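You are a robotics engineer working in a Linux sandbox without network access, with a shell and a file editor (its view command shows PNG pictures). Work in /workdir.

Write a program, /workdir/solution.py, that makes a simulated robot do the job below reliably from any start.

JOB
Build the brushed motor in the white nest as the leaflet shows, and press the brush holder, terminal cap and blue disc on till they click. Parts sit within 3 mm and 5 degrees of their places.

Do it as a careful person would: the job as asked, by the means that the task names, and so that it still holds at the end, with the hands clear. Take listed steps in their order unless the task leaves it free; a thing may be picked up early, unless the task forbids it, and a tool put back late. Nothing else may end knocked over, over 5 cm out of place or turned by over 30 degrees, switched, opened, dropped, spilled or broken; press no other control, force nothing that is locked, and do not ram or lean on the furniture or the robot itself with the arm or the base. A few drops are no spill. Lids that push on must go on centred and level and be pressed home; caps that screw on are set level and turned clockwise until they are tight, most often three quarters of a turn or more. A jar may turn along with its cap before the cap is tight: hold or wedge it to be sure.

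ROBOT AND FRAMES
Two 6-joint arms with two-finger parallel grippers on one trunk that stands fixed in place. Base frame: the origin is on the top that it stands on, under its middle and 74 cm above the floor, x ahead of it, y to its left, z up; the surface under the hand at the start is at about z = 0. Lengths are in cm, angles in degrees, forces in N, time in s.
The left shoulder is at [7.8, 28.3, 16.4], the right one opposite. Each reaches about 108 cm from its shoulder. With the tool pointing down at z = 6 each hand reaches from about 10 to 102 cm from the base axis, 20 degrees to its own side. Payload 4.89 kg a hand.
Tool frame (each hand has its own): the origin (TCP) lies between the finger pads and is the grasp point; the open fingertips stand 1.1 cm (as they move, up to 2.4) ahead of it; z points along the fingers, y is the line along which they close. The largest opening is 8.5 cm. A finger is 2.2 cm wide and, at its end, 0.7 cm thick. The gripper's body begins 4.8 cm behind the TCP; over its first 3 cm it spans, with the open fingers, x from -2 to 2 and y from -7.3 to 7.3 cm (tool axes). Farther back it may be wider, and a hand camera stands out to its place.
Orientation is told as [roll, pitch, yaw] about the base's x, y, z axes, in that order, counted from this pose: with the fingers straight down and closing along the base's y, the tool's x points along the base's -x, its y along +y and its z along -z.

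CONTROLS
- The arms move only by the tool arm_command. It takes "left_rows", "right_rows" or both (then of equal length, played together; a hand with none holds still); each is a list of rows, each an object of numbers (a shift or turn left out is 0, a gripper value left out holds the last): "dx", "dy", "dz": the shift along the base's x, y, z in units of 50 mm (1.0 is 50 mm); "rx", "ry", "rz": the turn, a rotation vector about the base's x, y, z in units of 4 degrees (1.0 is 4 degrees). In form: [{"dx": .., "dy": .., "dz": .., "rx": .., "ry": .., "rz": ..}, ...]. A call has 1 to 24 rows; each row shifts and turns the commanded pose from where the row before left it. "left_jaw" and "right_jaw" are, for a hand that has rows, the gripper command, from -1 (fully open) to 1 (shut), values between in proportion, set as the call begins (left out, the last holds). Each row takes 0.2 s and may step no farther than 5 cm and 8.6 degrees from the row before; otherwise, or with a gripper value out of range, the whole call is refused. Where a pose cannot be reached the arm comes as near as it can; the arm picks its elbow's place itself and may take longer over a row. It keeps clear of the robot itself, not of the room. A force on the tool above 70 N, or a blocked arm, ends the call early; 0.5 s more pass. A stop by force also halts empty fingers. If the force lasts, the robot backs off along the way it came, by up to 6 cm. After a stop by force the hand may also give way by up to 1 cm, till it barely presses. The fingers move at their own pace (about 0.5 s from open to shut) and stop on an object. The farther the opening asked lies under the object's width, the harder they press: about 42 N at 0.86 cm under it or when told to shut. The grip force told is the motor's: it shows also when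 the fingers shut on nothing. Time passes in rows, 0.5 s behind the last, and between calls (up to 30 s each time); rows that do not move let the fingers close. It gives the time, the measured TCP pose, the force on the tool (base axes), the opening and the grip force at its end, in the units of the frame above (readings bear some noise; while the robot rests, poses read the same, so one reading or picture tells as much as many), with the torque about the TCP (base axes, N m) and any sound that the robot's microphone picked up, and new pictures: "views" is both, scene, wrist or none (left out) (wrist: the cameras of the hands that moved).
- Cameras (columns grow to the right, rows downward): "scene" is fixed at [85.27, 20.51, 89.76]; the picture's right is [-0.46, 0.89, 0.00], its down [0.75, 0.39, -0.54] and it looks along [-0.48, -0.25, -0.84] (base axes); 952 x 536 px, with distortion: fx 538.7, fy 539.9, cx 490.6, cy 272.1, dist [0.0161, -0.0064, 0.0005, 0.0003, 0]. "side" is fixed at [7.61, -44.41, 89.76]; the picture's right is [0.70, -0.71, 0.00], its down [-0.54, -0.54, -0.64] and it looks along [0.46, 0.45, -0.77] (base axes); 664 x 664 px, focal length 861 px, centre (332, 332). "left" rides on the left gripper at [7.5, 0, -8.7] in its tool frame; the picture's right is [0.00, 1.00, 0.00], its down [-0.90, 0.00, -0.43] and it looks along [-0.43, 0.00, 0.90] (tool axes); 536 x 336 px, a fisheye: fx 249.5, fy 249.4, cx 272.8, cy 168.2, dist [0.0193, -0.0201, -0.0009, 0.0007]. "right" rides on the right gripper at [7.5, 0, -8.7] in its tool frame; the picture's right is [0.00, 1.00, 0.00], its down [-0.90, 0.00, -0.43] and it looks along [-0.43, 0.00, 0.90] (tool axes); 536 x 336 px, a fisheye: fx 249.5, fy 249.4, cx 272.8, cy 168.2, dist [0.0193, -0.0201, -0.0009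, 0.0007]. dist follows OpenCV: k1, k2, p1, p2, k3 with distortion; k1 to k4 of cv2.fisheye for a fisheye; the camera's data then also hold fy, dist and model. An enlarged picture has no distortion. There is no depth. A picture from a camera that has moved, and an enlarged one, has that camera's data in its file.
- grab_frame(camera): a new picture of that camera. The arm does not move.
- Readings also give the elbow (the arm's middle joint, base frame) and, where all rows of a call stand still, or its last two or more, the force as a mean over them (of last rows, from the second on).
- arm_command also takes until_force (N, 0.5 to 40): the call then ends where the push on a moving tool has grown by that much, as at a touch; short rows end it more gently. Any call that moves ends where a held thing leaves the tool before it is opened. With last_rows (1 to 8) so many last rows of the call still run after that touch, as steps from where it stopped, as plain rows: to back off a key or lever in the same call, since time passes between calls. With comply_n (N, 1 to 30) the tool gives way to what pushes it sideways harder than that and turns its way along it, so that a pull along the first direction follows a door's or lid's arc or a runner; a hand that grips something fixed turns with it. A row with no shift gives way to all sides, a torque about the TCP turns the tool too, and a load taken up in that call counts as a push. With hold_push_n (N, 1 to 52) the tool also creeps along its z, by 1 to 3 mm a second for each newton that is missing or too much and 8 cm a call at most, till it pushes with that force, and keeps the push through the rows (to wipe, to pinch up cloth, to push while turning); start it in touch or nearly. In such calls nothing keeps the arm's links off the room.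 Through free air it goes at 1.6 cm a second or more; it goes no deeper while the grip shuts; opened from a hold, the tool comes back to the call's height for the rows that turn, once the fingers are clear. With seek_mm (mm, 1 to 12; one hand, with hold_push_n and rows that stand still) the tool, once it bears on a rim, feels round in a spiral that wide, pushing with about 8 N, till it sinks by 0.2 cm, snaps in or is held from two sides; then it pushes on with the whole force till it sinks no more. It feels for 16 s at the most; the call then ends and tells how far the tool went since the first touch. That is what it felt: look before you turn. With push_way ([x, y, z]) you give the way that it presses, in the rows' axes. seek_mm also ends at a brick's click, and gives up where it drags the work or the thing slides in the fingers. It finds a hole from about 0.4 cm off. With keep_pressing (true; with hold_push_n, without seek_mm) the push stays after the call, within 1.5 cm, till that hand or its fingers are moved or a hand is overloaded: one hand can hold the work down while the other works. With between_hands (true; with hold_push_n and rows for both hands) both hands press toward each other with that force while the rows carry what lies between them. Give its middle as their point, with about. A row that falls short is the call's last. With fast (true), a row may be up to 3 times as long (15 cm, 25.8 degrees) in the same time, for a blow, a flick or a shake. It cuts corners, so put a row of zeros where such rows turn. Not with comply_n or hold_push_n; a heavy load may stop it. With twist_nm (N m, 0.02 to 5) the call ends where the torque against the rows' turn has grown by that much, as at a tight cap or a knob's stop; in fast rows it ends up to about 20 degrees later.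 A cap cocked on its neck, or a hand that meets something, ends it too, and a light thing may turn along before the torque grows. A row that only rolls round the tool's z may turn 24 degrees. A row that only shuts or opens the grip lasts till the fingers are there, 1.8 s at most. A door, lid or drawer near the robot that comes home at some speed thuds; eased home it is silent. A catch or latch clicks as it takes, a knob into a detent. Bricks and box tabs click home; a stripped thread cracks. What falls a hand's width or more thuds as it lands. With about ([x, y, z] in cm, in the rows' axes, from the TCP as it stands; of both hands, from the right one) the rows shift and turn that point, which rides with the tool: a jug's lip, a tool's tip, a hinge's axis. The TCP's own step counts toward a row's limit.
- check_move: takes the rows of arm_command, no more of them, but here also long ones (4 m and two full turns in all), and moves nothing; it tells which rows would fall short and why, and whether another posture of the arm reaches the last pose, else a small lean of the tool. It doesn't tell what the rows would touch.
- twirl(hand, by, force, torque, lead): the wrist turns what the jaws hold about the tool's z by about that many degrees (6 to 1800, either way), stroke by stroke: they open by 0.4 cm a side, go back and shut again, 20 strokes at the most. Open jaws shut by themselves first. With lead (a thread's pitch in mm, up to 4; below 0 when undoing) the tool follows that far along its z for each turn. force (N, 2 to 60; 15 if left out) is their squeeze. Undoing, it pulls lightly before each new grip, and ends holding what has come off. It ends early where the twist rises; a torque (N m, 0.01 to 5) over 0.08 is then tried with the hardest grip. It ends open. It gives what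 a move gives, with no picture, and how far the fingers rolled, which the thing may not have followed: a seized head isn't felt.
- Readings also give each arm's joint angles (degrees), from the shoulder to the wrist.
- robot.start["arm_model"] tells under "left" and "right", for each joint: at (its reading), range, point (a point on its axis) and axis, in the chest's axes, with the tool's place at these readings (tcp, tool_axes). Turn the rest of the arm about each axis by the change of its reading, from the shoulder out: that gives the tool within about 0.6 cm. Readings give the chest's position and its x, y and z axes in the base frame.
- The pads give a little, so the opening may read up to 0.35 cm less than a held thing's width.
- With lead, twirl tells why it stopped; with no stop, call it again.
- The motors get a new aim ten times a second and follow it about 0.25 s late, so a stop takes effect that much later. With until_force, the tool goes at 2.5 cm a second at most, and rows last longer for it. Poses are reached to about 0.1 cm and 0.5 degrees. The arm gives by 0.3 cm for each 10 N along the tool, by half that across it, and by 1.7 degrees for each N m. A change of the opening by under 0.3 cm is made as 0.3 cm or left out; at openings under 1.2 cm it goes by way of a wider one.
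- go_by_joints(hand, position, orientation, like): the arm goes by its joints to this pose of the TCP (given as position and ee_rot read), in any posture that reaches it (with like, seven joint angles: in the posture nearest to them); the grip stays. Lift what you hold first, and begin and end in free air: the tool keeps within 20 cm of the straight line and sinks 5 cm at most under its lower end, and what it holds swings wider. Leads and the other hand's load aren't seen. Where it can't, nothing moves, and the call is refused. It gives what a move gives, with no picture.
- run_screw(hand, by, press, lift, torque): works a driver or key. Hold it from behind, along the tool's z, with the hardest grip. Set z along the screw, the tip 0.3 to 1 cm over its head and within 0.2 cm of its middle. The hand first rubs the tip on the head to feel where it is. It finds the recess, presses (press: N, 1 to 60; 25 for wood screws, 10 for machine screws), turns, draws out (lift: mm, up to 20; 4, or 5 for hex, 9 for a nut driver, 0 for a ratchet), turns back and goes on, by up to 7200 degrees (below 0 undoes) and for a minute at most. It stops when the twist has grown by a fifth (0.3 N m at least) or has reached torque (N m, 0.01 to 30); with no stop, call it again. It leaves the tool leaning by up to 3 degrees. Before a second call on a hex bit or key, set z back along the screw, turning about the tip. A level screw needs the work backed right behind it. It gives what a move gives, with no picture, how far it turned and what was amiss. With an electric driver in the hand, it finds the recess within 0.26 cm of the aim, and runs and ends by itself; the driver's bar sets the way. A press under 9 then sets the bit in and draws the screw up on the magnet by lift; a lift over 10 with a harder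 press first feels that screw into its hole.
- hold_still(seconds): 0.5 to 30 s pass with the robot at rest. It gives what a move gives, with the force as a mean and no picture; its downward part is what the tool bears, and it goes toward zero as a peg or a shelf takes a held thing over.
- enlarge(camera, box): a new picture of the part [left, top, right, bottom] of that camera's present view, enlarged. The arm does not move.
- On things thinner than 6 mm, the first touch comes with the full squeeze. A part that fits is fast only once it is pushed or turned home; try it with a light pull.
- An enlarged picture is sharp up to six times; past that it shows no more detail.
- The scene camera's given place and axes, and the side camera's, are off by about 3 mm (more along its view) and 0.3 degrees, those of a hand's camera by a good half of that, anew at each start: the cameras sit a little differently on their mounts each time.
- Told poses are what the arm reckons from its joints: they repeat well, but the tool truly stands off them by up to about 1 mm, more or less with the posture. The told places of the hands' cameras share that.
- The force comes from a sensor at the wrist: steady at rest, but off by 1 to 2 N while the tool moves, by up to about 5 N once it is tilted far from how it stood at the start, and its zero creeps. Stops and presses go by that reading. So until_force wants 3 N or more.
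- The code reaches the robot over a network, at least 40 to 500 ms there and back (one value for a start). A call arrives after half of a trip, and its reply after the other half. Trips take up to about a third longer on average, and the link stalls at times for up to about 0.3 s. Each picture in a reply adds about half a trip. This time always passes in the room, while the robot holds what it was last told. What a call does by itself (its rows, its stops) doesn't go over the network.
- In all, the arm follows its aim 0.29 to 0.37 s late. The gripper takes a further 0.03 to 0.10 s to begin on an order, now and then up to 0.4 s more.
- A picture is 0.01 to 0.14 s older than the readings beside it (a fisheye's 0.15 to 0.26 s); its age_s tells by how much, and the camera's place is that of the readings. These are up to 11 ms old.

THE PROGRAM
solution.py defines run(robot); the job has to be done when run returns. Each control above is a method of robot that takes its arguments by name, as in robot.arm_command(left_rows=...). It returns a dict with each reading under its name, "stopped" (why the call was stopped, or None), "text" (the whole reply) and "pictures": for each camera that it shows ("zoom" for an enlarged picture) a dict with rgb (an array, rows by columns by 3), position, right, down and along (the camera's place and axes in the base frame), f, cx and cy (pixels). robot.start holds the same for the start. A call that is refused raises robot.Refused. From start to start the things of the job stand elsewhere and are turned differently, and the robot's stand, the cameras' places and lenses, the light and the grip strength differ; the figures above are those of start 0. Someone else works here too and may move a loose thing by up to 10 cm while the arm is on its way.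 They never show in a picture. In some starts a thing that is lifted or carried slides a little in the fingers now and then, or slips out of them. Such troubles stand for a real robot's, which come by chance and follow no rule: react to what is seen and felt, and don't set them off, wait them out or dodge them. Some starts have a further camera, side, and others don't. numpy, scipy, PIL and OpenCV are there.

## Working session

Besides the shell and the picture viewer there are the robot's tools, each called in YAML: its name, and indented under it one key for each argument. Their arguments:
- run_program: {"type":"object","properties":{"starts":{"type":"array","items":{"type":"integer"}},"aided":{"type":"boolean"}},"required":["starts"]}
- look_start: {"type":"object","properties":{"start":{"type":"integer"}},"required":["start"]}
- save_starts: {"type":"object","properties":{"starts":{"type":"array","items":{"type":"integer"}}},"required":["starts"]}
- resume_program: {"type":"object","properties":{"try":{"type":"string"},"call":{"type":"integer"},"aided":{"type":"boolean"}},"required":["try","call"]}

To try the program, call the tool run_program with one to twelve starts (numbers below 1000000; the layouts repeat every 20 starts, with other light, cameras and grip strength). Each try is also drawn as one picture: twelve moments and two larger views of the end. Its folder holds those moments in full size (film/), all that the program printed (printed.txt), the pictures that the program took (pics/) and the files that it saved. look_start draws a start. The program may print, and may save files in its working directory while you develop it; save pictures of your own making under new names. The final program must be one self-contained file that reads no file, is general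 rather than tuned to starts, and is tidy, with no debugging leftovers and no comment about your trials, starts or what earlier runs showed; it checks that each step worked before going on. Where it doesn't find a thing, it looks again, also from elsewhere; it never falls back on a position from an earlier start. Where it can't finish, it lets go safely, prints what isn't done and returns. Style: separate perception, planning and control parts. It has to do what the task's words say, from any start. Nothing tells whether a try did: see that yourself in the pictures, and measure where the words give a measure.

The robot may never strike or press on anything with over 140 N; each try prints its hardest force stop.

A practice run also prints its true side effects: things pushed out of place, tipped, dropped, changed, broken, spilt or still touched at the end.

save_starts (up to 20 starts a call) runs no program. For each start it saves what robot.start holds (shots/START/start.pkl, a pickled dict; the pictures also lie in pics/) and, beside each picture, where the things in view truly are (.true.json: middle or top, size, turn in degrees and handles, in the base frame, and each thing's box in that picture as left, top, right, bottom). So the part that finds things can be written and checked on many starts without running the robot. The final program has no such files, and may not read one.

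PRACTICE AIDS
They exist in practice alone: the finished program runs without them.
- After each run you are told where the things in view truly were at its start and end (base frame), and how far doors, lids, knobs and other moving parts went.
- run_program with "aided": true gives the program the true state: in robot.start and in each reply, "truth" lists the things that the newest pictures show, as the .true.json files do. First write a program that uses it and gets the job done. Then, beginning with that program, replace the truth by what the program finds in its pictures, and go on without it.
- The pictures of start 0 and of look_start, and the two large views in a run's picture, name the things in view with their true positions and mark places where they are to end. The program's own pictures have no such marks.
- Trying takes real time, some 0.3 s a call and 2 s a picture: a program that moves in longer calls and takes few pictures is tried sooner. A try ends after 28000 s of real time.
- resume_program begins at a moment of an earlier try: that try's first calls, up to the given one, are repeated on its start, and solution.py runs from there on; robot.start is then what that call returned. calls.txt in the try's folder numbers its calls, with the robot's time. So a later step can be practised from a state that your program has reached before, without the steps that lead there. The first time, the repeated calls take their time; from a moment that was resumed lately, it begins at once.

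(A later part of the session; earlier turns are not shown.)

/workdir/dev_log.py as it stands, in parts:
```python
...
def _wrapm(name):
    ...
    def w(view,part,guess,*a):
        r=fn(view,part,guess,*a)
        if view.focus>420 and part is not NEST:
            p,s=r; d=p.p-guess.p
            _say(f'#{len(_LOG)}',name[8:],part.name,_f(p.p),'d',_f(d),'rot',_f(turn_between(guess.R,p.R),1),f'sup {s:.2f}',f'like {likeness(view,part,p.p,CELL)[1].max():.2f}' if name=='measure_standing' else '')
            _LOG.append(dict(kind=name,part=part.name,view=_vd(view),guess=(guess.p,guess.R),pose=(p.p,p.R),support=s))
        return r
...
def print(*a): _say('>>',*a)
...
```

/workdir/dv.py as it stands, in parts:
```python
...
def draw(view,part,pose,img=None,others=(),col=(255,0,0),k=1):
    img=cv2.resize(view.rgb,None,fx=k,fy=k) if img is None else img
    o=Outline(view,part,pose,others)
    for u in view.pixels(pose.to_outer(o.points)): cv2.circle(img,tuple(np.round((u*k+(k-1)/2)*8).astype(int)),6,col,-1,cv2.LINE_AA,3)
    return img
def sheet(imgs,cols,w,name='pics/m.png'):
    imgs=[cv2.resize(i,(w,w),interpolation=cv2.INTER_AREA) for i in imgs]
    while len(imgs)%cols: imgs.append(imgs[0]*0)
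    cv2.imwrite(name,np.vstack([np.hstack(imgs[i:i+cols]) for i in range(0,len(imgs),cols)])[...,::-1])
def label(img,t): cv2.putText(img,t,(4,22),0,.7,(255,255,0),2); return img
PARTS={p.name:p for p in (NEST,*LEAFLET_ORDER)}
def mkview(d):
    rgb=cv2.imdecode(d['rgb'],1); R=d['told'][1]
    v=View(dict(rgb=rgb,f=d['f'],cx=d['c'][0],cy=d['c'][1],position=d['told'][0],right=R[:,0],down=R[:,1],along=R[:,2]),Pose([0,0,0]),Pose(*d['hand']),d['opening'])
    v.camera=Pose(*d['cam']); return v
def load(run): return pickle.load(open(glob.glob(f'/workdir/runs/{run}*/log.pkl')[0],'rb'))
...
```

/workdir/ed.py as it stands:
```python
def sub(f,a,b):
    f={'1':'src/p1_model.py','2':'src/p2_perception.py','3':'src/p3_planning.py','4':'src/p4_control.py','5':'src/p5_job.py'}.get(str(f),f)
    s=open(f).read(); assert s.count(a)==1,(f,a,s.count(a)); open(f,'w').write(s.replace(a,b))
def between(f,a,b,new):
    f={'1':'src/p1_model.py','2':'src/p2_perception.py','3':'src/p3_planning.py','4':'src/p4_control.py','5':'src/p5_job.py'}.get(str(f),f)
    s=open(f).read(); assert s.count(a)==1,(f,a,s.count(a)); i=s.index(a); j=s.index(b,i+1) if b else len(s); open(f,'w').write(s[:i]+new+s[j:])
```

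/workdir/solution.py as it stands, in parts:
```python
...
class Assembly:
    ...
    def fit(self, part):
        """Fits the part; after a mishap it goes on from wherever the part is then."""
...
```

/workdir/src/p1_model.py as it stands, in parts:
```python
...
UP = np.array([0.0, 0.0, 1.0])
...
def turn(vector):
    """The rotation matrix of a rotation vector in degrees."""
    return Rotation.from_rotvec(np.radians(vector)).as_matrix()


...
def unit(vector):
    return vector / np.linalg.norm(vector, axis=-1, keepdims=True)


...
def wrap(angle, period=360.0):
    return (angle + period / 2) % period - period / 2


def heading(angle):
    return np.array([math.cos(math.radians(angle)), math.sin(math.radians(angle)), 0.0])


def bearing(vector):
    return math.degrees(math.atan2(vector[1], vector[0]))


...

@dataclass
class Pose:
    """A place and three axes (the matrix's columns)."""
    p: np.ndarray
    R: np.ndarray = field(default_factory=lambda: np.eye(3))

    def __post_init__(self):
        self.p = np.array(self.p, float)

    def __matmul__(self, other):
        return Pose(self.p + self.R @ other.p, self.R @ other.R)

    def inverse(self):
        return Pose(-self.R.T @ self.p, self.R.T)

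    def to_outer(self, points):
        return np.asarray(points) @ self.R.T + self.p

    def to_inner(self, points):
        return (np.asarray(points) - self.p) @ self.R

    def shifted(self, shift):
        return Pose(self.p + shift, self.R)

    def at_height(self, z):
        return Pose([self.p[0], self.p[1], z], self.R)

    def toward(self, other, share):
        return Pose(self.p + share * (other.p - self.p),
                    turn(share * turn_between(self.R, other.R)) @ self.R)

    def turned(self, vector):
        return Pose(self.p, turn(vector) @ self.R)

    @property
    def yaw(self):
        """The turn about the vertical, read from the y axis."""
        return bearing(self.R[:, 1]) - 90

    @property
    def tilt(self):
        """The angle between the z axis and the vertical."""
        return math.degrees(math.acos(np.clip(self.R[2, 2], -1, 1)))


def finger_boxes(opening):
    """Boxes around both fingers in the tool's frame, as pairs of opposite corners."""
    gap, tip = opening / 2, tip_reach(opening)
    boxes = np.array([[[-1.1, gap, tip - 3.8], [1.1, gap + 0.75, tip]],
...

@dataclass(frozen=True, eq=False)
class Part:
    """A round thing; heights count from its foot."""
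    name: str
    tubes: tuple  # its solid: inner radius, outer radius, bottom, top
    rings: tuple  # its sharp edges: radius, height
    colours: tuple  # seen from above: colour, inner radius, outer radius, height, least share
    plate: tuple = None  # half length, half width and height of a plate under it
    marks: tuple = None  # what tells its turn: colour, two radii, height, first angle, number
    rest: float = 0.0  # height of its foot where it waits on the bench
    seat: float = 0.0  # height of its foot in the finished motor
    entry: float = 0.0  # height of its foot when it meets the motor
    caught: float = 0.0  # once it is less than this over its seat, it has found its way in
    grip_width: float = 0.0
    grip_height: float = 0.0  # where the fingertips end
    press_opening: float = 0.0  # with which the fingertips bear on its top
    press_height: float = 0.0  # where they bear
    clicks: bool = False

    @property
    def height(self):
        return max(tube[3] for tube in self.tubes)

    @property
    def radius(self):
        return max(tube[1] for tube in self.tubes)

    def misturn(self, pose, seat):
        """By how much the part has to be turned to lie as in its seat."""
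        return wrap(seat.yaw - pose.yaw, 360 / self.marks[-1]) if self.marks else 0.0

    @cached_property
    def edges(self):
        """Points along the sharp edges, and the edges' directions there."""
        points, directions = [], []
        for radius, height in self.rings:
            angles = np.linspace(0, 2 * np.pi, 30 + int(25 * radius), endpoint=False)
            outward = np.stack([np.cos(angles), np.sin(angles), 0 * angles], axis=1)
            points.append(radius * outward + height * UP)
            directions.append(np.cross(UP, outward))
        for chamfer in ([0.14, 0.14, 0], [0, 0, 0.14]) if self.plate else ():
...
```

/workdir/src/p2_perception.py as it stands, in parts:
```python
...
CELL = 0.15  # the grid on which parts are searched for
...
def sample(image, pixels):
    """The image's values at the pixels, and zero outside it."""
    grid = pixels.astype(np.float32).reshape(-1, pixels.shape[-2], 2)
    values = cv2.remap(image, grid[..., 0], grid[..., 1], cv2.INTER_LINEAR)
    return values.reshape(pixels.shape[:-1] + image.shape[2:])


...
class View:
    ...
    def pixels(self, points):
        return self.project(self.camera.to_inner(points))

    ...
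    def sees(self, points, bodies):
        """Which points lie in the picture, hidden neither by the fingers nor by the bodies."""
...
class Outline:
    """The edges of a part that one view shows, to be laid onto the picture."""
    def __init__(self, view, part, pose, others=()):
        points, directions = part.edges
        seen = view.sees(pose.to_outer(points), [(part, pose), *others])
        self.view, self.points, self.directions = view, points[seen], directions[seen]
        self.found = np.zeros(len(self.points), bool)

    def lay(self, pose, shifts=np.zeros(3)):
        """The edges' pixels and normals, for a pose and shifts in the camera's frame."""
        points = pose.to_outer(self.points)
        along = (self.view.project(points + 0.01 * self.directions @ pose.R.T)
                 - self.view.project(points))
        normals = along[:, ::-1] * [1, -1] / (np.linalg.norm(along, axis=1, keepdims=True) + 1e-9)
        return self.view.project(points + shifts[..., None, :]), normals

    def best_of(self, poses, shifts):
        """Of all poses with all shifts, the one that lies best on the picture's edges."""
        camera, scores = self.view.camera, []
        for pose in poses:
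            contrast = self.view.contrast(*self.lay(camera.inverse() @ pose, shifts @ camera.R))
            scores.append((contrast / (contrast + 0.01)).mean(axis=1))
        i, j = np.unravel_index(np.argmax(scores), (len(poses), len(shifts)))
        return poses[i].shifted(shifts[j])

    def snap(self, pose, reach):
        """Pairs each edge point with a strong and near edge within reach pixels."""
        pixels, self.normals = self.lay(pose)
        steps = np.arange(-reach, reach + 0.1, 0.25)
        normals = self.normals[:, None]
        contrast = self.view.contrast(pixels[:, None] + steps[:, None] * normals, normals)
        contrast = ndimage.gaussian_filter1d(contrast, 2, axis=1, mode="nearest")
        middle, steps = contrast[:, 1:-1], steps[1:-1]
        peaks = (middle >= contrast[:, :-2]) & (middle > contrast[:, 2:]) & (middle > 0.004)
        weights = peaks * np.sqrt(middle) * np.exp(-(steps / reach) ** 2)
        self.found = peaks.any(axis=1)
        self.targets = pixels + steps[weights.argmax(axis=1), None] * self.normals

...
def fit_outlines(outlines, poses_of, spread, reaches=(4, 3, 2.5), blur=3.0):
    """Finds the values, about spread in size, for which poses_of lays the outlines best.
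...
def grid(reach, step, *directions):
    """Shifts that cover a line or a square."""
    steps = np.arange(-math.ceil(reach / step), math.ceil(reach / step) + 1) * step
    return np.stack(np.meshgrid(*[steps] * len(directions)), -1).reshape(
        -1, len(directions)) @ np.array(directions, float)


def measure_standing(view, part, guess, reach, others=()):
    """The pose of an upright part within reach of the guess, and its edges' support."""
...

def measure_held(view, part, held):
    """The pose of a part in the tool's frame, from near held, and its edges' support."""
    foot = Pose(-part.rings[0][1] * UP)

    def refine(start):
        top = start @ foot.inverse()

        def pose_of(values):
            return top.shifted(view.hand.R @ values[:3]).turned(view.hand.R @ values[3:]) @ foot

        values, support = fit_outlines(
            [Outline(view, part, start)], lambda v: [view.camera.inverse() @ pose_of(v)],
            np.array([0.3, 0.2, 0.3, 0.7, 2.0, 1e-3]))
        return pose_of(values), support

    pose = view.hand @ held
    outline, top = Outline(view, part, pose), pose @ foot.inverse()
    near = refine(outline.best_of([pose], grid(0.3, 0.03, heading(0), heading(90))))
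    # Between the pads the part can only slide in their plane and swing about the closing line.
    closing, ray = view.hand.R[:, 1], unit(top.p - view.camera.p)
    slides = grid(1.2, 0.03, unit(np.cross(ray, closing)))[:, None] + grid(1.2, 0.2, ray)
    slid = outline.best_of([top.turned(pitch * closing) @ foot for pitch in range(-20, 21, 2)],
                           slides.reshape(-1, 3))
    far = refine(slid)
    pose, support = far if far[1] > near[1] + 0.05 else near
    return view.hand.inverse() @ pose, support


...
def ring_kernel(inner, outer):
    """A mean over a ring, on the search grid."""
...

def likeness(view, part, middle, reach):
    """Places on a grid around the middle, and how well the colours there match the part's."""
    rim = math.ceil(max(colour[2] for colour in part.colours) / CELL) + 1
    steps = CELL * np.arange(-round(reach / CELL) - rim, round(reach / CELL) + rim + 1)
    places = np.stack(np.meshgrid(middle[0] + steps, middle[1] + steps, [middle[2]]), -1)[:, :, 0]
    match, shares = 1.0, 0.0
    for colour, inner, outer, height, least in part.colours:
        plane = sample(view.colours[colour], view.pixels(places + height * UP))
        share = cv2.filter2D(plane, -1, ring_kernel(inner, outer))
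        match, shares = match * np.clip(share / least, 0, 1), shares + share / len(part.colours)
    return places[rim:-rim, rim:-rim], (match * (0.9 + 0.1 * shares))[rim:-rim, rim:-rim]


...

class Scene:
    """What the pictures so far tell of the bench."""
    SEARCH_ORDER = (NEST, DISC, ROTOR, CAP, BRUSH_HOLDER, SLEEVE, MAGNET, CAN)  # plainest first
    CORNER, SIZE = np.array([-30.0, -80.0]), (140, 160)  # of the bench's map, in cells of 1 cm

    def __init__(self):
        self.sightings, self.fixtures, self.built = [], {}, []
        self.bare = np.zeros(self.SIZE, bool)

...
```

View /workdir/pics/m.png

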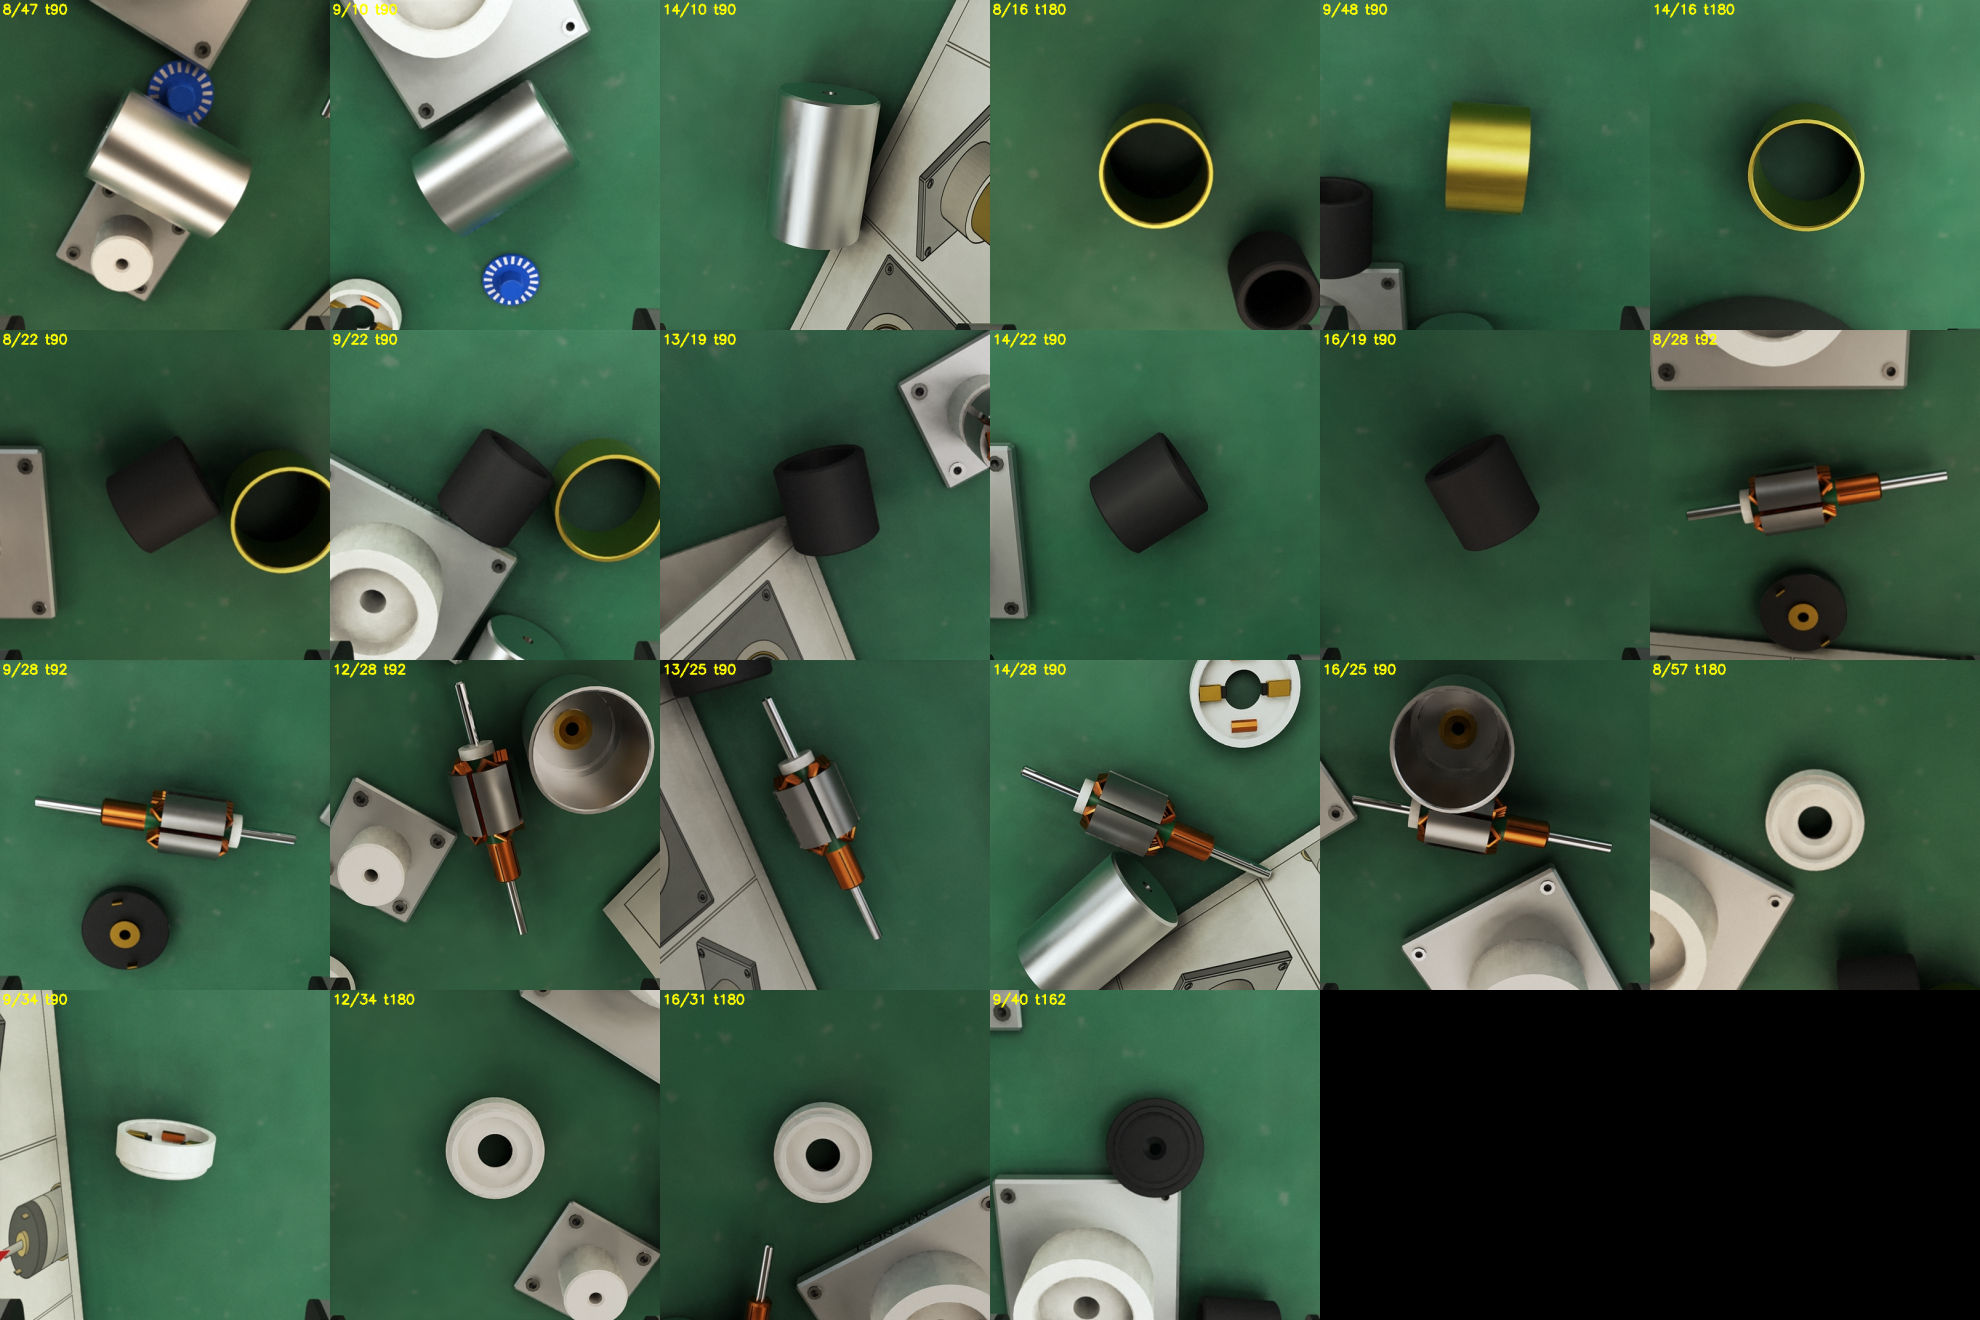

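```bash
cd /workdir
python3 - <<'P'
import pickle
s=pickle.load(open('shots/0/start.pkl','rb')); m=s['arm_model']['right']
for k,v in m.items(): print(k,v)
P
python3 - <<'P'
from ed import *
between(1,'@dataclass(frozen=True, eq=False)',None,'''@dataclass(frozen=True, eq=False)
class Part:
    """A round thing; heights count from its foot."""
    name: str
    tubes: tuple  # its solid: inner radius, outer radius, bottom, top
    rings: tuple = ()  # its sharp edges: radius, height
    plate: tuple = None  # half length, half width and height of a plate under it
    colours: tuple = ()  # seen from above: colour, inner radius, outer radius, height, least share
    marks: tuple = None  # what tells its turn: colour, two radii, height, first angle, number
    rest: float = 0.0  # height of its foot where it waits on the bench
    seat: float = 0.0  # height of its foot in the finished motor
    entry: float = 0.0  # height of its foot when it meets the motor
    caught: float = 0.0  # once it is less than this over its seat, it has found its way in
    clicks: bool = False
    grip: tuple = None  # its width where it is taken, and the height at which the fingertips end
    press: tuple = None  # the opening and the height at which the fingertips bear on its top
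    falls: tuple = ()  # the tilts at which it comes to rest after a fall
    fallen_colours: tuple = ()
    fallen_grip: tuple = None  # its width where it is taken then, and the height of that place

    @property
    def height(self):
        return max(tube[3] for tube in self.tubes)

    @property
    def radius(self):
        return max(tube[1] for tube in self.tubes)

    @cached_property
    def hull(self):
        """Points on the outer rims of its solid."""
        return np.array([outer * heading(angle) + height * UP for _, outer, bottom, top in self.tubes
                         for height in (bottom, top) for angle in range(0, 360, 30)])

    @cached_property
    def edges(self):
        """Points along the sharp edges, and the edges' directions there."""
        points, directions = [], []
        for radius, height in self.rings:
            angles = np.linspace(0, 2 * np.pi, 30 + int(25 * radius), endpoint=False)
            outward = np.stack([np.cos(angles), np.sin(angles), 0 * angles], axis=1)
            points.append(radius * outward + height * UP)
            directions.append(np.cross(UP, outward))
        for chamfer in ([0.14, 0.14, 0], [0, 0, 0.14]) if self.plate else ():
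            for outward in map(heading, (0, 90, 180, 270)):
                along = np.cross(UP, outward)
                side = outward + np.linspace(-0.9, 0.9, 20)[:, None] * along + UP
                points.append(side * np.subtract(self.plate, chamfer))
                directions.append(np.tile(along, (20, 1)))
        return np.concatenate(points), np.concatenate(directions)

    def flanks(self, eye):
        """Points along the lines where its round sides end for the eye, and their directions."""
        points = []
        for _, outer, bottom, top in self.tubes:
            spread = math.degrees(math.acos(min(outer / np.hypot(*eye[:2]), 1)))
            points += [outer * heading(bearing(eye) + side * spread) + height * UP
                       for side in (-1, 1) for height in np.arange(bottom + 0.1, top, 0.14)]
        return np.array(points), np.tile(UP, (len(points), 1))

    def distance(self, points):
        """How far points are from the part, its hollows filled; below zero inside."""
        radius, height = np.hypot(points[..., 0], points[..., 1]), points[..., 2]
        gaps = [np.max([radius - outer, height - top, bottom - 0.5 - height], axis=0)
                for _, outer, bottom, top in self.tubes]
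        if self.plate:
            gaps.append((abs(points) - self.plate).max(axis=-1))
        return np.min(gaps, axis=0)

    def contains(self, points):
        radius, height = np.hypot(points[..., 0], points[..., 1]), points[..., 2]
        return np.any([(radius >= inner) & (radius < outer) & (height > bottom) & (height < top)
                       for inner, outer, bottom, top in self.tubes], axis=0)

    def misturn(self, pose, seat):
        """By how much it has to be turned to lie as in its seat."""
        return wrap(seat.yaw - pose.yaw, 360 / self.marks[-1]) if self.marks else 0.0

    def middle(self, pose):
        """The point about which it is searched for and taken when it has fallen."""
        return pose.to_outer(self.fallen_grip[1] * UP)

    def tipped(self, place, yaw, tilt):
        """Its pose on the bench, tipped by tilt toward yaw, with its middle over the place."""
        pose = Pose(place, turn(yaw * UP) @ turn([0, tilt, 0])) @ Pose(-self.fallen_grip[1] * UP)
        return pose.shifted(-pose.to_outer(self.hull)[:, 2].min() * UP)


NEST = Part(
    "nest", tubes=((0, 3.0, 0, 3.2), (2.15, 3.0, 3.2, 4.32)),
    rings=((3.0, 4.4), (2.21, 4.4), (2.13, 4.32), (0.6, 3.2)), plate=(5.2, 4.2, 1.0),
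    colours=(("white", 2.3, 2.9, 4.4, 0.95), ("grey", 3.1, 3.9, 1.0, 0.85),
             ("dark", 0, 0.45, 3.2, 0.5), ("green", 6.7, 7.5, 1.0, 0.4)))
STAND = Part("rotor stand", tubes=((0, 1.4, 0, 3.1), (0, 3.5, 0, 0.5)))
CAN = Part(
    "can", tubes=((1.95, 2.1, 0, 6.0), (0, 2.1, 0, 0.3)),
    rings=((2.1, 6.0), (2.0, 6.0), (1.955, 5.94), (2.1, 0.06)),
    colours=(("metal", 0, 1.8, 6.0, 0.9), ("grey", 1.9, 2.1, 6.0, 0.6),
             ("green", 2.3, 2.6, 6.0, 0.8)),
    seat=3.2, entry=4.4, caught=0.7, grip=(4.2, 3.6), press=(3.2, 6.0),
    falls=(15, 90, 180), fallen_grip=(4.2, 3.0),
    fallen_colours=(("grey", 0, 2.0, 2.5, 0.9), ("green", 3.8, 4.6, 2.5, 0.5)))
SLEEVE = Part(
    "flux sleeve", tubes=((2.13, 2.35, 0, 3.2),),
    rings=((2.35, 3.2), (2.19, 3.2), (2.13, 3.1), (2.35, 0)),
    colours=(("yellow", 2.15, 2.35, 3.2, 0.6), ("dark", 0, 1.9, 3.2, 0.5)),
    seat=4.4, entry=9.2, caught=4.0, grip=(4.7, 0.7), press=(4.45, 3.2),
    falls=(15, 90), fallen_grip=(4.7, 1.6),
    fallen_colours=(("yellow", 0, 2.4, 2.5, 0.3), ("green", 3.2, 4.0, 2.5, 0.5)))
MAGNET = Part(
    "magnet ring", tubes=((1.47, 1.91, 0, 3.5), (1.57, 1.81, 3.5, 3.6)),
    rings=((1.91, 3.5), (1.81, 3.6), (1.57, 3.6), (1.47, 3.5), (1.91, 0.1), (1.47, 0.1)),
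    colours=(("black", 1.5, 1.85, 3.6, 0.8), ("dark", 0, 1.3, 3.6, 0.9),
             ("green", 2.1, 2.5, 3.6, 0.4)),
    seat=4.2, entry=9.2, caught=4.2, grip=(3.82, 2.5), press=(1.5, 3.6),
    falls=(15, 90), fallen_grip=(3.82, 1.8),
    fallen_colours=(("black", 0, 1.9, 2.0, 0.9), ("green", 2.9, 3.6, 2.0, 0.5)))
ROTOR = Part(
    "rotor", tubes=((0, 0.25, 0, 11.4), (0, 1.4, 3.25, 5.9), (0, 0.58, 5.9, 8.4)),
    rings=((0.59, 8.38), (0.5, 8.52), (0.18, 11.42), (0.25, 11.33), (1.4, 5.9), (1.4, 3.23)),
    colours=(("copper", 0.5, 1.1, 6.2, 0.45), ("copper", 0.3, 0.55, 8.5, 0.6),
             ("grey", 1.6, 2.3, -0.1, 0.55)),
    rest=0.6, seat=1.5, entry=9.2, caught=1.4, grip=(1.2, 7.9), press=(0, 11.4),
    falls=(90,), fallen_grip=(1.2, 7.9), fallen_colours=(("copper", 0, 0.8, 1.5, 0.7),))
BRUSH_HOLDER = Part(
    "brush holder", tubes=((1.8, 2.1, 0.4, 1.5), (0.73, 1.93, 0, 0.65)),
    rings=((2.1, 1.5), (1.8, 1.43), (0.72, 0.65), (2.1, 0.4)),
    colours=(("white", 1.8, 2.05, 1.5, 0.9), ("yellow", 0.7, 1.6, 1.3, 0.08),
             ("green", 2.4, 2.8, 1.5, 0.5)),
    marks=("orange", 1.0, 1.6, 1.0, 90, 2),
    seat=8.8, entry=12.9, caught=0.28, clicks=True, grip=(4.2, 0.55), press=(3.0, 1.5),
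    falls=(18, 90, 162, 180), fallen_grip=(4.2, 0.9),
    fallen_colours=(("white", 0, 2.0, 1.5, 0.6), ("green", 2.5, 3.2, 1.5, 0.6)))
CAP = Part(
    "terminal cap", tubes=((0.265, 2.1, 0.2, 0.97), (0.265, 0.7, 0, 1.3), (0.265, 1.78, 0, 0.2)),
    rings=((2.1, 0.95), (0.7, 1.3), (0.265, 1.3), (2.1, 0.2)),
    colours=(("black", 0.9, 1.9, 1.0, 0.85), ("yellow", 0.3, 0.65, 1.3, 0.7),
             ("green", 2.4, 2.8, 1.0, 0.5)),
    marks=("yellow", 1.3, 2.1, 1.4, 0, 2),
    seat=10.1, entry=12.9, caught=0.28, clicks=True, grip=(4.2, 0.38), press=(1.8, 0.97),
    falls=(18, 90, 164, 180), fallen_grip=(4.2, 0.6),
    fallen_colours=(("black", 0, 2.0, 1.2, 0.5), ("green", 2.5, 3.2, 1.2, 0.6)))
DISC = Part(
    "blue disc", tubes=((0, 1.45, 0, 0.21), (0, 0.6, 0, 1.25)),
    rings=((1.45, 0.21), (1.45, 0), (0.96, 0.21), (0.6, 1.24), (0.54, 1.3), (0.6, 0.21)),
    colours=(("blue", 0, 0.9, 0.5, 0.9), ("white", 1.0, 1.35, 0.22, 0.15),
             ("green", 1.8, 2.2, 0.22, 0.5)),
    marks=("white", 1.05, 1.3, 0.22, 0, 20),
    seat=11.9, entry=12.9, caught=0.6, clicks=True, grip=(1.2, 0.4), press=(0, 1.3),
    falls=(25, 128, 180), fallen_grip=(2.9, 0.1),
    fallen_colours=(("blue", 0, 1.4, 1.2, 0.7), ("green", 1.9, 2.5, 1.2, 0.5)))
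LEAFLET_ORDER = (CAN, SLEEVE, MAGNET, ROTOR, BRUSH_HOLDER, CAP, DISC)
''')
sub(1,'''        return math.degrees(math.acos(np.clip(self.R[2, 2], -1, 1)))
''','''        return math.degrees(math.acos(np.clip(self.R[2, 2], -1, 1)))

    @property
    def upright(self):
        return self.tilt < 5
''')
sub(1,'''    def turned(self, vector):
        return Pose(self.p, turn(vector) @ self.R)
''','''    def turned(self, vector, about=None):
        about = self.p if about is None else about
        return Pose(about + turn(vector) @ (self.p - about), turn(vector) @ self.R)
''')
sub(2,'''        points, directions = part.edges
        seen =''','''        points, directions = part.edges
        eye = pose.to_inner(view.camera.p)
        if not pose.upright and np.hypot(*eye[:2]) > 0.8 * abs(eye[2]):
            points, directions = map(np.vstack, zip(part.edges, part.flanks(eye)))
        seen =''')
between(2,'    def best_of(','    def snap(','''    def scores(self, pose, shifts):
        """How well the edges lie on the picture's, for each shift of the pose."""
        camera = self.view.camera
        contrast = self.view.contrast(*self.lay(camera.inverse() @ pose, shifts @ camera.R))
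        return (contrast / (contrast + 0.01)).sum(axis=1) / max(len(self.points), 40)

    def best_of(self, poses, shifts):
        """Of all poses with all shifts, the one that lies best on the picture's edges."""
        scores = [self.scores(pose, shifts) for pose in poses]
        i, j = np.unravel_index(np.argmax(scores), (len(poses), len(shifts)))
        return poses[i].shifted(shifts[j])

''')
sub(2,'def measure_held(','''def measure_fallen(view, part, guesses, reach):
    """The pose of a part that has tipped over, near one of the guesses, and its edges' support."""
    shifts, starts = grid(reach, max(0.08, reach / 9), heading(0), heading(90)), []
    for guess in guesses:
        outline = Outline(view, part, guess)
        if len(outline.points) >= 20:
            scores = outline.scores(guess, shifts)
            starts.append((scores.max(), guess.shifted(shifts[scores.argmax()])))

    def refine(start):
        def pose_of(values):
            rotation = values[3] * UP + values[4] * start.R[:, 1]
            return start.turned(rotation, part.middle(start)).shifted(values[:3])

        values, support = fit_outlines(
            [Outline(view, part, start)], lambda v: [view.camera.inverse() @ pose_of(v)],
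            np.array([1.0, 1.0, 0.15, 10.0, 3.0]), reaches=(6, 4, 2.5))
        return pose_of(values), support

    starts.sort(key=lambda start: -start[0])
    return max((refine(start) for _, start in starts[:6]), key=lambda fit: fit[1],
               default=(guesses[0], 0.0))


def fallen_guesses(part, place, tilts, yaw=0.0, spread=180.0):
    """Poses in which the part may lie at the place, tipped toward about yaw."""
    step = min(10, 25 / part.fallen_grip[1])
    return [part.tipped(place, yaw + turned, tilt) for tilt in tilts
            for turned in (np.arange(-spread, spread, step * (1 if 45 < tilt < 135 else 3))
                           if tilt < 175 else [0])]


def measure_held(''')
between(2,'def likeness(','@dataclass\nclass Sighting','''def likeness(view, colours, middle, reach):
    """Places on a grid around the middle, and how well the rings of colour match there."""
    rim = math.ceil(max(colour[2] for colour in colours) / CELL) + 1
    steps = CELL * np.arange(-round(reach / CELL) - rim, round(reach / CELL) + rim + 1)
    places = np.stack(np.meshgrid(middle[0] + steps, middle[1] + steps, [middle[2]]), -1)[:, :, 0]
    match, shares = 1.0, 0.0
    for colour, inner, outer, height, least in colours:
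        plane = sample(view.colours[colour], view.pixels(places + height * UP))
        share = cv2.filter2D(plane, -1, ring_kernel(inner, outer))
        match, shares = match * np.clip(share / least, 0, 1), shares + share / len(colours)
    return places[rim:-rim, rim:-rim], (match * (0.9 + 0.1 * shares))[rim:-rim, rim:-rim]


def likely_places(view, colours, height):
    """The places in a wide view where the rings of colour match, best first, and how well."""
    places, match = likeness(view, colours, view.camera.at_height(height).p, 0.75 * view.camera.p[2])
    peaks = np.argwhere((match == ndimage.maximum_filter(match, 21)) & (match > 0.3))
    return sorted(((places[i, j], match[i, j]) for i, j in peaks), key=lambda peak: -peak[1])


def shows_top(view, part, pose):
    """How well the colours on the part's upper face match, where a pose puts that face."""
    match, around = 1.0, np.array([*map(heading, range(0, 360, 5))])
    for colour, inner, outer, height, least in part.colours[:2]:
        points = np.linspace(inner, outer, 8)[:, None, None] * around + height * UP
        share = sample(view.colours[colour], view.pixels(pose.to_outer(points))).mean()
        match *= min(share / least, 1)
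    return match


''')
between(2,'@dataclass\nclass Sighting','class Scene:','''@dataclass
class Sighting:
    part: Part
    pose: Pose
    score: float
    camera: np.ndarray

    def falls_on(self, part, pose):
        """Whether what was seen may just as well be a piece of the other part."""
        spot = (self.pose.p + self.part.colours[0][3] * UP if self.pose.upright
                else self.part.middle(self.pose))
        ray = unit(self.camera - spot)
        spots = spot + np.arange(-spot[2] / ray[2], 12, 0.3)[:, None] * ray
        return part.distance(pose.to_inner(spots)).min() < 0


def search(view, part):
    """The places in a wide view that look like the upright part."""
    sightings = []
    for place, match in likely_places(view, part.colours, part.rest)[:8]:
        guess = Pose(place, turn([0, 0, 90]))
        if view.sees(guess.to_outer(part.edges[0]), ()).mean() > 0.9:
            pose, support = measure_standing(view, part, guess, 0.6)
            sightings.append(Sighting(part, pose, match * support, view.camera.p))
    return sightings


def search_fallen(view, part, others):
    """The places in a wide view, off the other things, that look like the part tipped over."""
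    sightings = []
    for place, match in likely_places(view, part.fallen_colours, 0):
        guesses = fallen_guesses(part, place, part.falls)
        rough = Sighting(part, guesses[-1], match, view.camera.p)
        if (len(sightings) < 4 and not any(rough.falls_on(*other) for other in others)
                and view.sees(place + part.radius * grid(1, 1, heading(0), heading(90)), ()).all()):
            pose, support = measure_fallen(view, part, guesses, 1.2)
            sightings.append(Sighting(part, pose, match * support, view.camera.p))
    return sightings


''')
P
sed -i 's/likeness(view,part,p.p,CELL)/likeness(view,part.colours,p.p,CELL)/' dev_log.py
cat > t8.py <<'P'
from dv import *
import time
F=pickle.load(open('fallen.pkl','rb')); F.sort(key=lambda f:LEAFLET_ORDER.index(PARTS[f[2]['part']]))
ims=[]
for (r,i,e),(_,_,c) in zip(F[::2],F[1::2]):
    part=PARTS[e['part']]; v=mkview(e['view']); T=e['truth']; t=time.time()
    if part is SLEEVE and T['tilt']==180: continue
    nest=Pose(*[x for x in load(r) if x['kind']=='cal'][0]['nest']); others=[(NEST,nest),(STAND,Pose(nest.p+[5,-14,0]))]
    S=sorted(search_fallen(v,part,others),key=lambda s:-s.score); U=max([s.score for s in search(v,part) if not any(s.falls_on(*o) for o in others)],default=0)
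    def err(p): return np.linalg.norm((p.to_outer(part.height/2*UP)-T['centre'])[:2])
    o=f"{r[9:]}/{i} {part.name[:5]} t{T['tilt']} y{T['yaw']:.0f} up {U:.2f} |"+' '.join(f"{s.score:.2f}/t{s.pose.tilt:.0f}/y{wrap(s.pose.yaw):.0f}/e{err(s.pose):.1f}" for s in S[:3])+f' {time.time()-t:.1f}s'
    if S:
        g=S[0].pose; v=mkview(c['view']); p,s=measure_fallen(v,part,fallen_guesses(part,part.middle(g),part.falls,g.yaw,20),1.0)
        o+=f' || {s:.2f}/t{p.tilt:.0f}/y{wrap(p.yaw):.0f}/e{err(p):.1f} z{p.to_outer(part.height/2*UP)[2]-T["centre"][2]:.1f}'; im=draw(v,part,p); cv2.circle(im,tuple(v.pixels(p.to_outer(part.height*UP)).astype(int)),5,(0,255,255),-1); ims.append(label(im,f'{r[9:]}/{i}'))
    print(o)
sheet(ims,5,380)
P
python3 t8.py
```

```text
at [1.2, 3.03, 0.0, 90.53, 93.55, 90.0, 1.23]
range [[-170.0, 170.0], [-95.0, 112.0], [0.0, 0.0], [2.0, 164.0], [-66.0, 273.0], [-170.0, 170.0], [-175.0, 175.0]]
point [[6.0, -42.0, 0.0], [5.71, -28.2, 0.0], [5.71, -28.2, 0.0], [8.23, -41.25, 42.44], [47.35, -40.43, 40.01], [47.08, -27.73, 40.01], [57.08, -27.52, 30.01]]
axis [[0.0, 0.0, 1.0], [-0.021, 0.9998, 0.0], [0.0, 0.0, 0.0], [-0.021, 0.9998, 0.0], [0.021, -0.9998, 0.0], [-0.9998, -0.021, 0.0003], [-0.0003, -0.0001, -1.0]]
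slides [False, False, False, False, False, False, False]
tcp [57.07, -27.52, 15.8]
tool_axes [[-1.0, 0.0005, 0.0003], [0.0005, 1.0, -0.0001], [-0.0003, -0.0001, -1.0]]
8/45 can t90 y-90 up 0.43 |0.79/t96/y-179/e0.3 0.59/t93/y-55/e22.0 0.57/t86/y-104/e12.6 4.4s || 0.64/t90/y-180/e0.2 z-0.1
9/8 can t90 y94 up 0.59 |0.73/t90/y-177/e0.6 0.60/t14/y171/e10.0 0.51/t91/y91/e20.8 4.7s || 0.44/t89/y-174/e0.1 z-0.0
14/8 can t90 y-157 up 0.46 |0.74/t90/y113/e0.1 0.73/t95/y-175/e9.3 0.51/t15/y-139/e8.9 2.9s || 0.58/t90/y113/e0.0 z0.0
9/46 flux  t90 y176 up 0.15 |0.77/t90/y86/e0.1 0.7s || 0.76/t90/y86/e0.0 z0.1
8/20 magne t90 y-149 up 0.32 |0.74/t92/y120/e0.1 0.34/t19/y150/e15.5 0.30/t91/y-157/e26.6 2.6s || 0.72/t90/y121/e0.0 z0.0
9/20 magne t90 y-96 up 0.28 |0.71/t91/y-7/e0.2 0.52/t91/y95/e10.8 0.23/t91/y61/e25.4 1.8s || 0.69/t90/y-6/e0.1 z0.0
13/17 magne t90 y-17 up 0.29 |0.76/t91/y73/e0.2 0.37/t90/y101/e21.3 1.6s || 0.88/t90/y74/e0.1 z-0.0
14/20 magne t90 y-146 up 0.28 |0.72/t92/y124/e0.0 0.51/t90/y-136/e20.1 0.36/t91/y-20/e21.6 3.5s || 0.74/t90/y124/e0.1 z0.0
16/17 magne t90 y118 up 0.28 |0.84/t90/y-152/e0.1 0.38/t92/y-9/e23.9 0.24/t96/y-116/e21.8 3.9s || 0.69/t90/y-152/e0.1 z0.0
8/26 rotor t92 y-171 up 0.00 |0.51/t90/y95/e0.3 0.28/t89/y146/e8.9 4.2s || 0.37/t92/y100/e0.2 z0.0
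9/26 rotor t92 y114 up 0.00 |0.46/t91/y-162/e0.4 2.1s || 0.37/t92/y-159/e0.1 z0.1
12/26 rotor t92 y40 up 0.14 |0.52/t91/y-46/e0.1 0.23/t91/y-135/e5.2 0.10/t90/y-12/e13.2 8.3s || 0.45/t92/y-46/e0.2 z0.0
13/23 rotor t90 y-6 up 0.10 |0.54/t90/y85/e0.2 2.2s || 0.54/t91/y85/e0.1 z-0.1
14/26 rotor t90 y-53 up 0.15 |0.58/t90/y37/e0.1 0.09/t91/y-23/e10.5 0.09/t90/y-23/e10.2 8.4s || 0.52/t88/y37/e0.1 z-0.1
16/23 rotor t90 y-131 up 0.17 |0.50/t90/y139/e0.1 0.30/t89/y-118/e1.3 0.24/t90/y128/e26.0 8.3s || 0.34/t90/y138/e0.1 z-0.1
8/55 brush t180 y24 up 0.00 |0.96/t179/y-0/e0.0 0.33/t91/y94/e18.5 0.25/t92/y1/e24.1 2.4s || 0.92/t180/y-0/e0.1 z0.1
9/32 brush t90 y174 up 0.12 |0.41/t90/y-103/e17.4 0.40/t90/y87/e23.5 0.38/t90/y-170/e19.0 3.3s || 0.00/t18/y-123/e17.5 z-0.8
12/32 brush t180 y28 up 0.00 |0.99/t163/y83/e0.2 0.58/t93/y-84/e18.6 0.27/t90/y95/e20.5 3.2s || 0.94/t180/y83/e0.1 z-0.0
16/29 brush t180 y147 up 0.12 |0.99/t163/y-55/e0.1 0.43/t90/y88/e25.0 0.42/t90/y-87/e26.5 3.0s || 0.94/t180/y-55/e0.0 z0.0
9/38 termi t162 y-166 up 0.00 |0.91/t165/y30/e0.1 0.42/t164/y-90/e9.6 0.41/t90/y-67/e12.8 2.2s || 0.74/t165/y44/e0.1 z0.0
```

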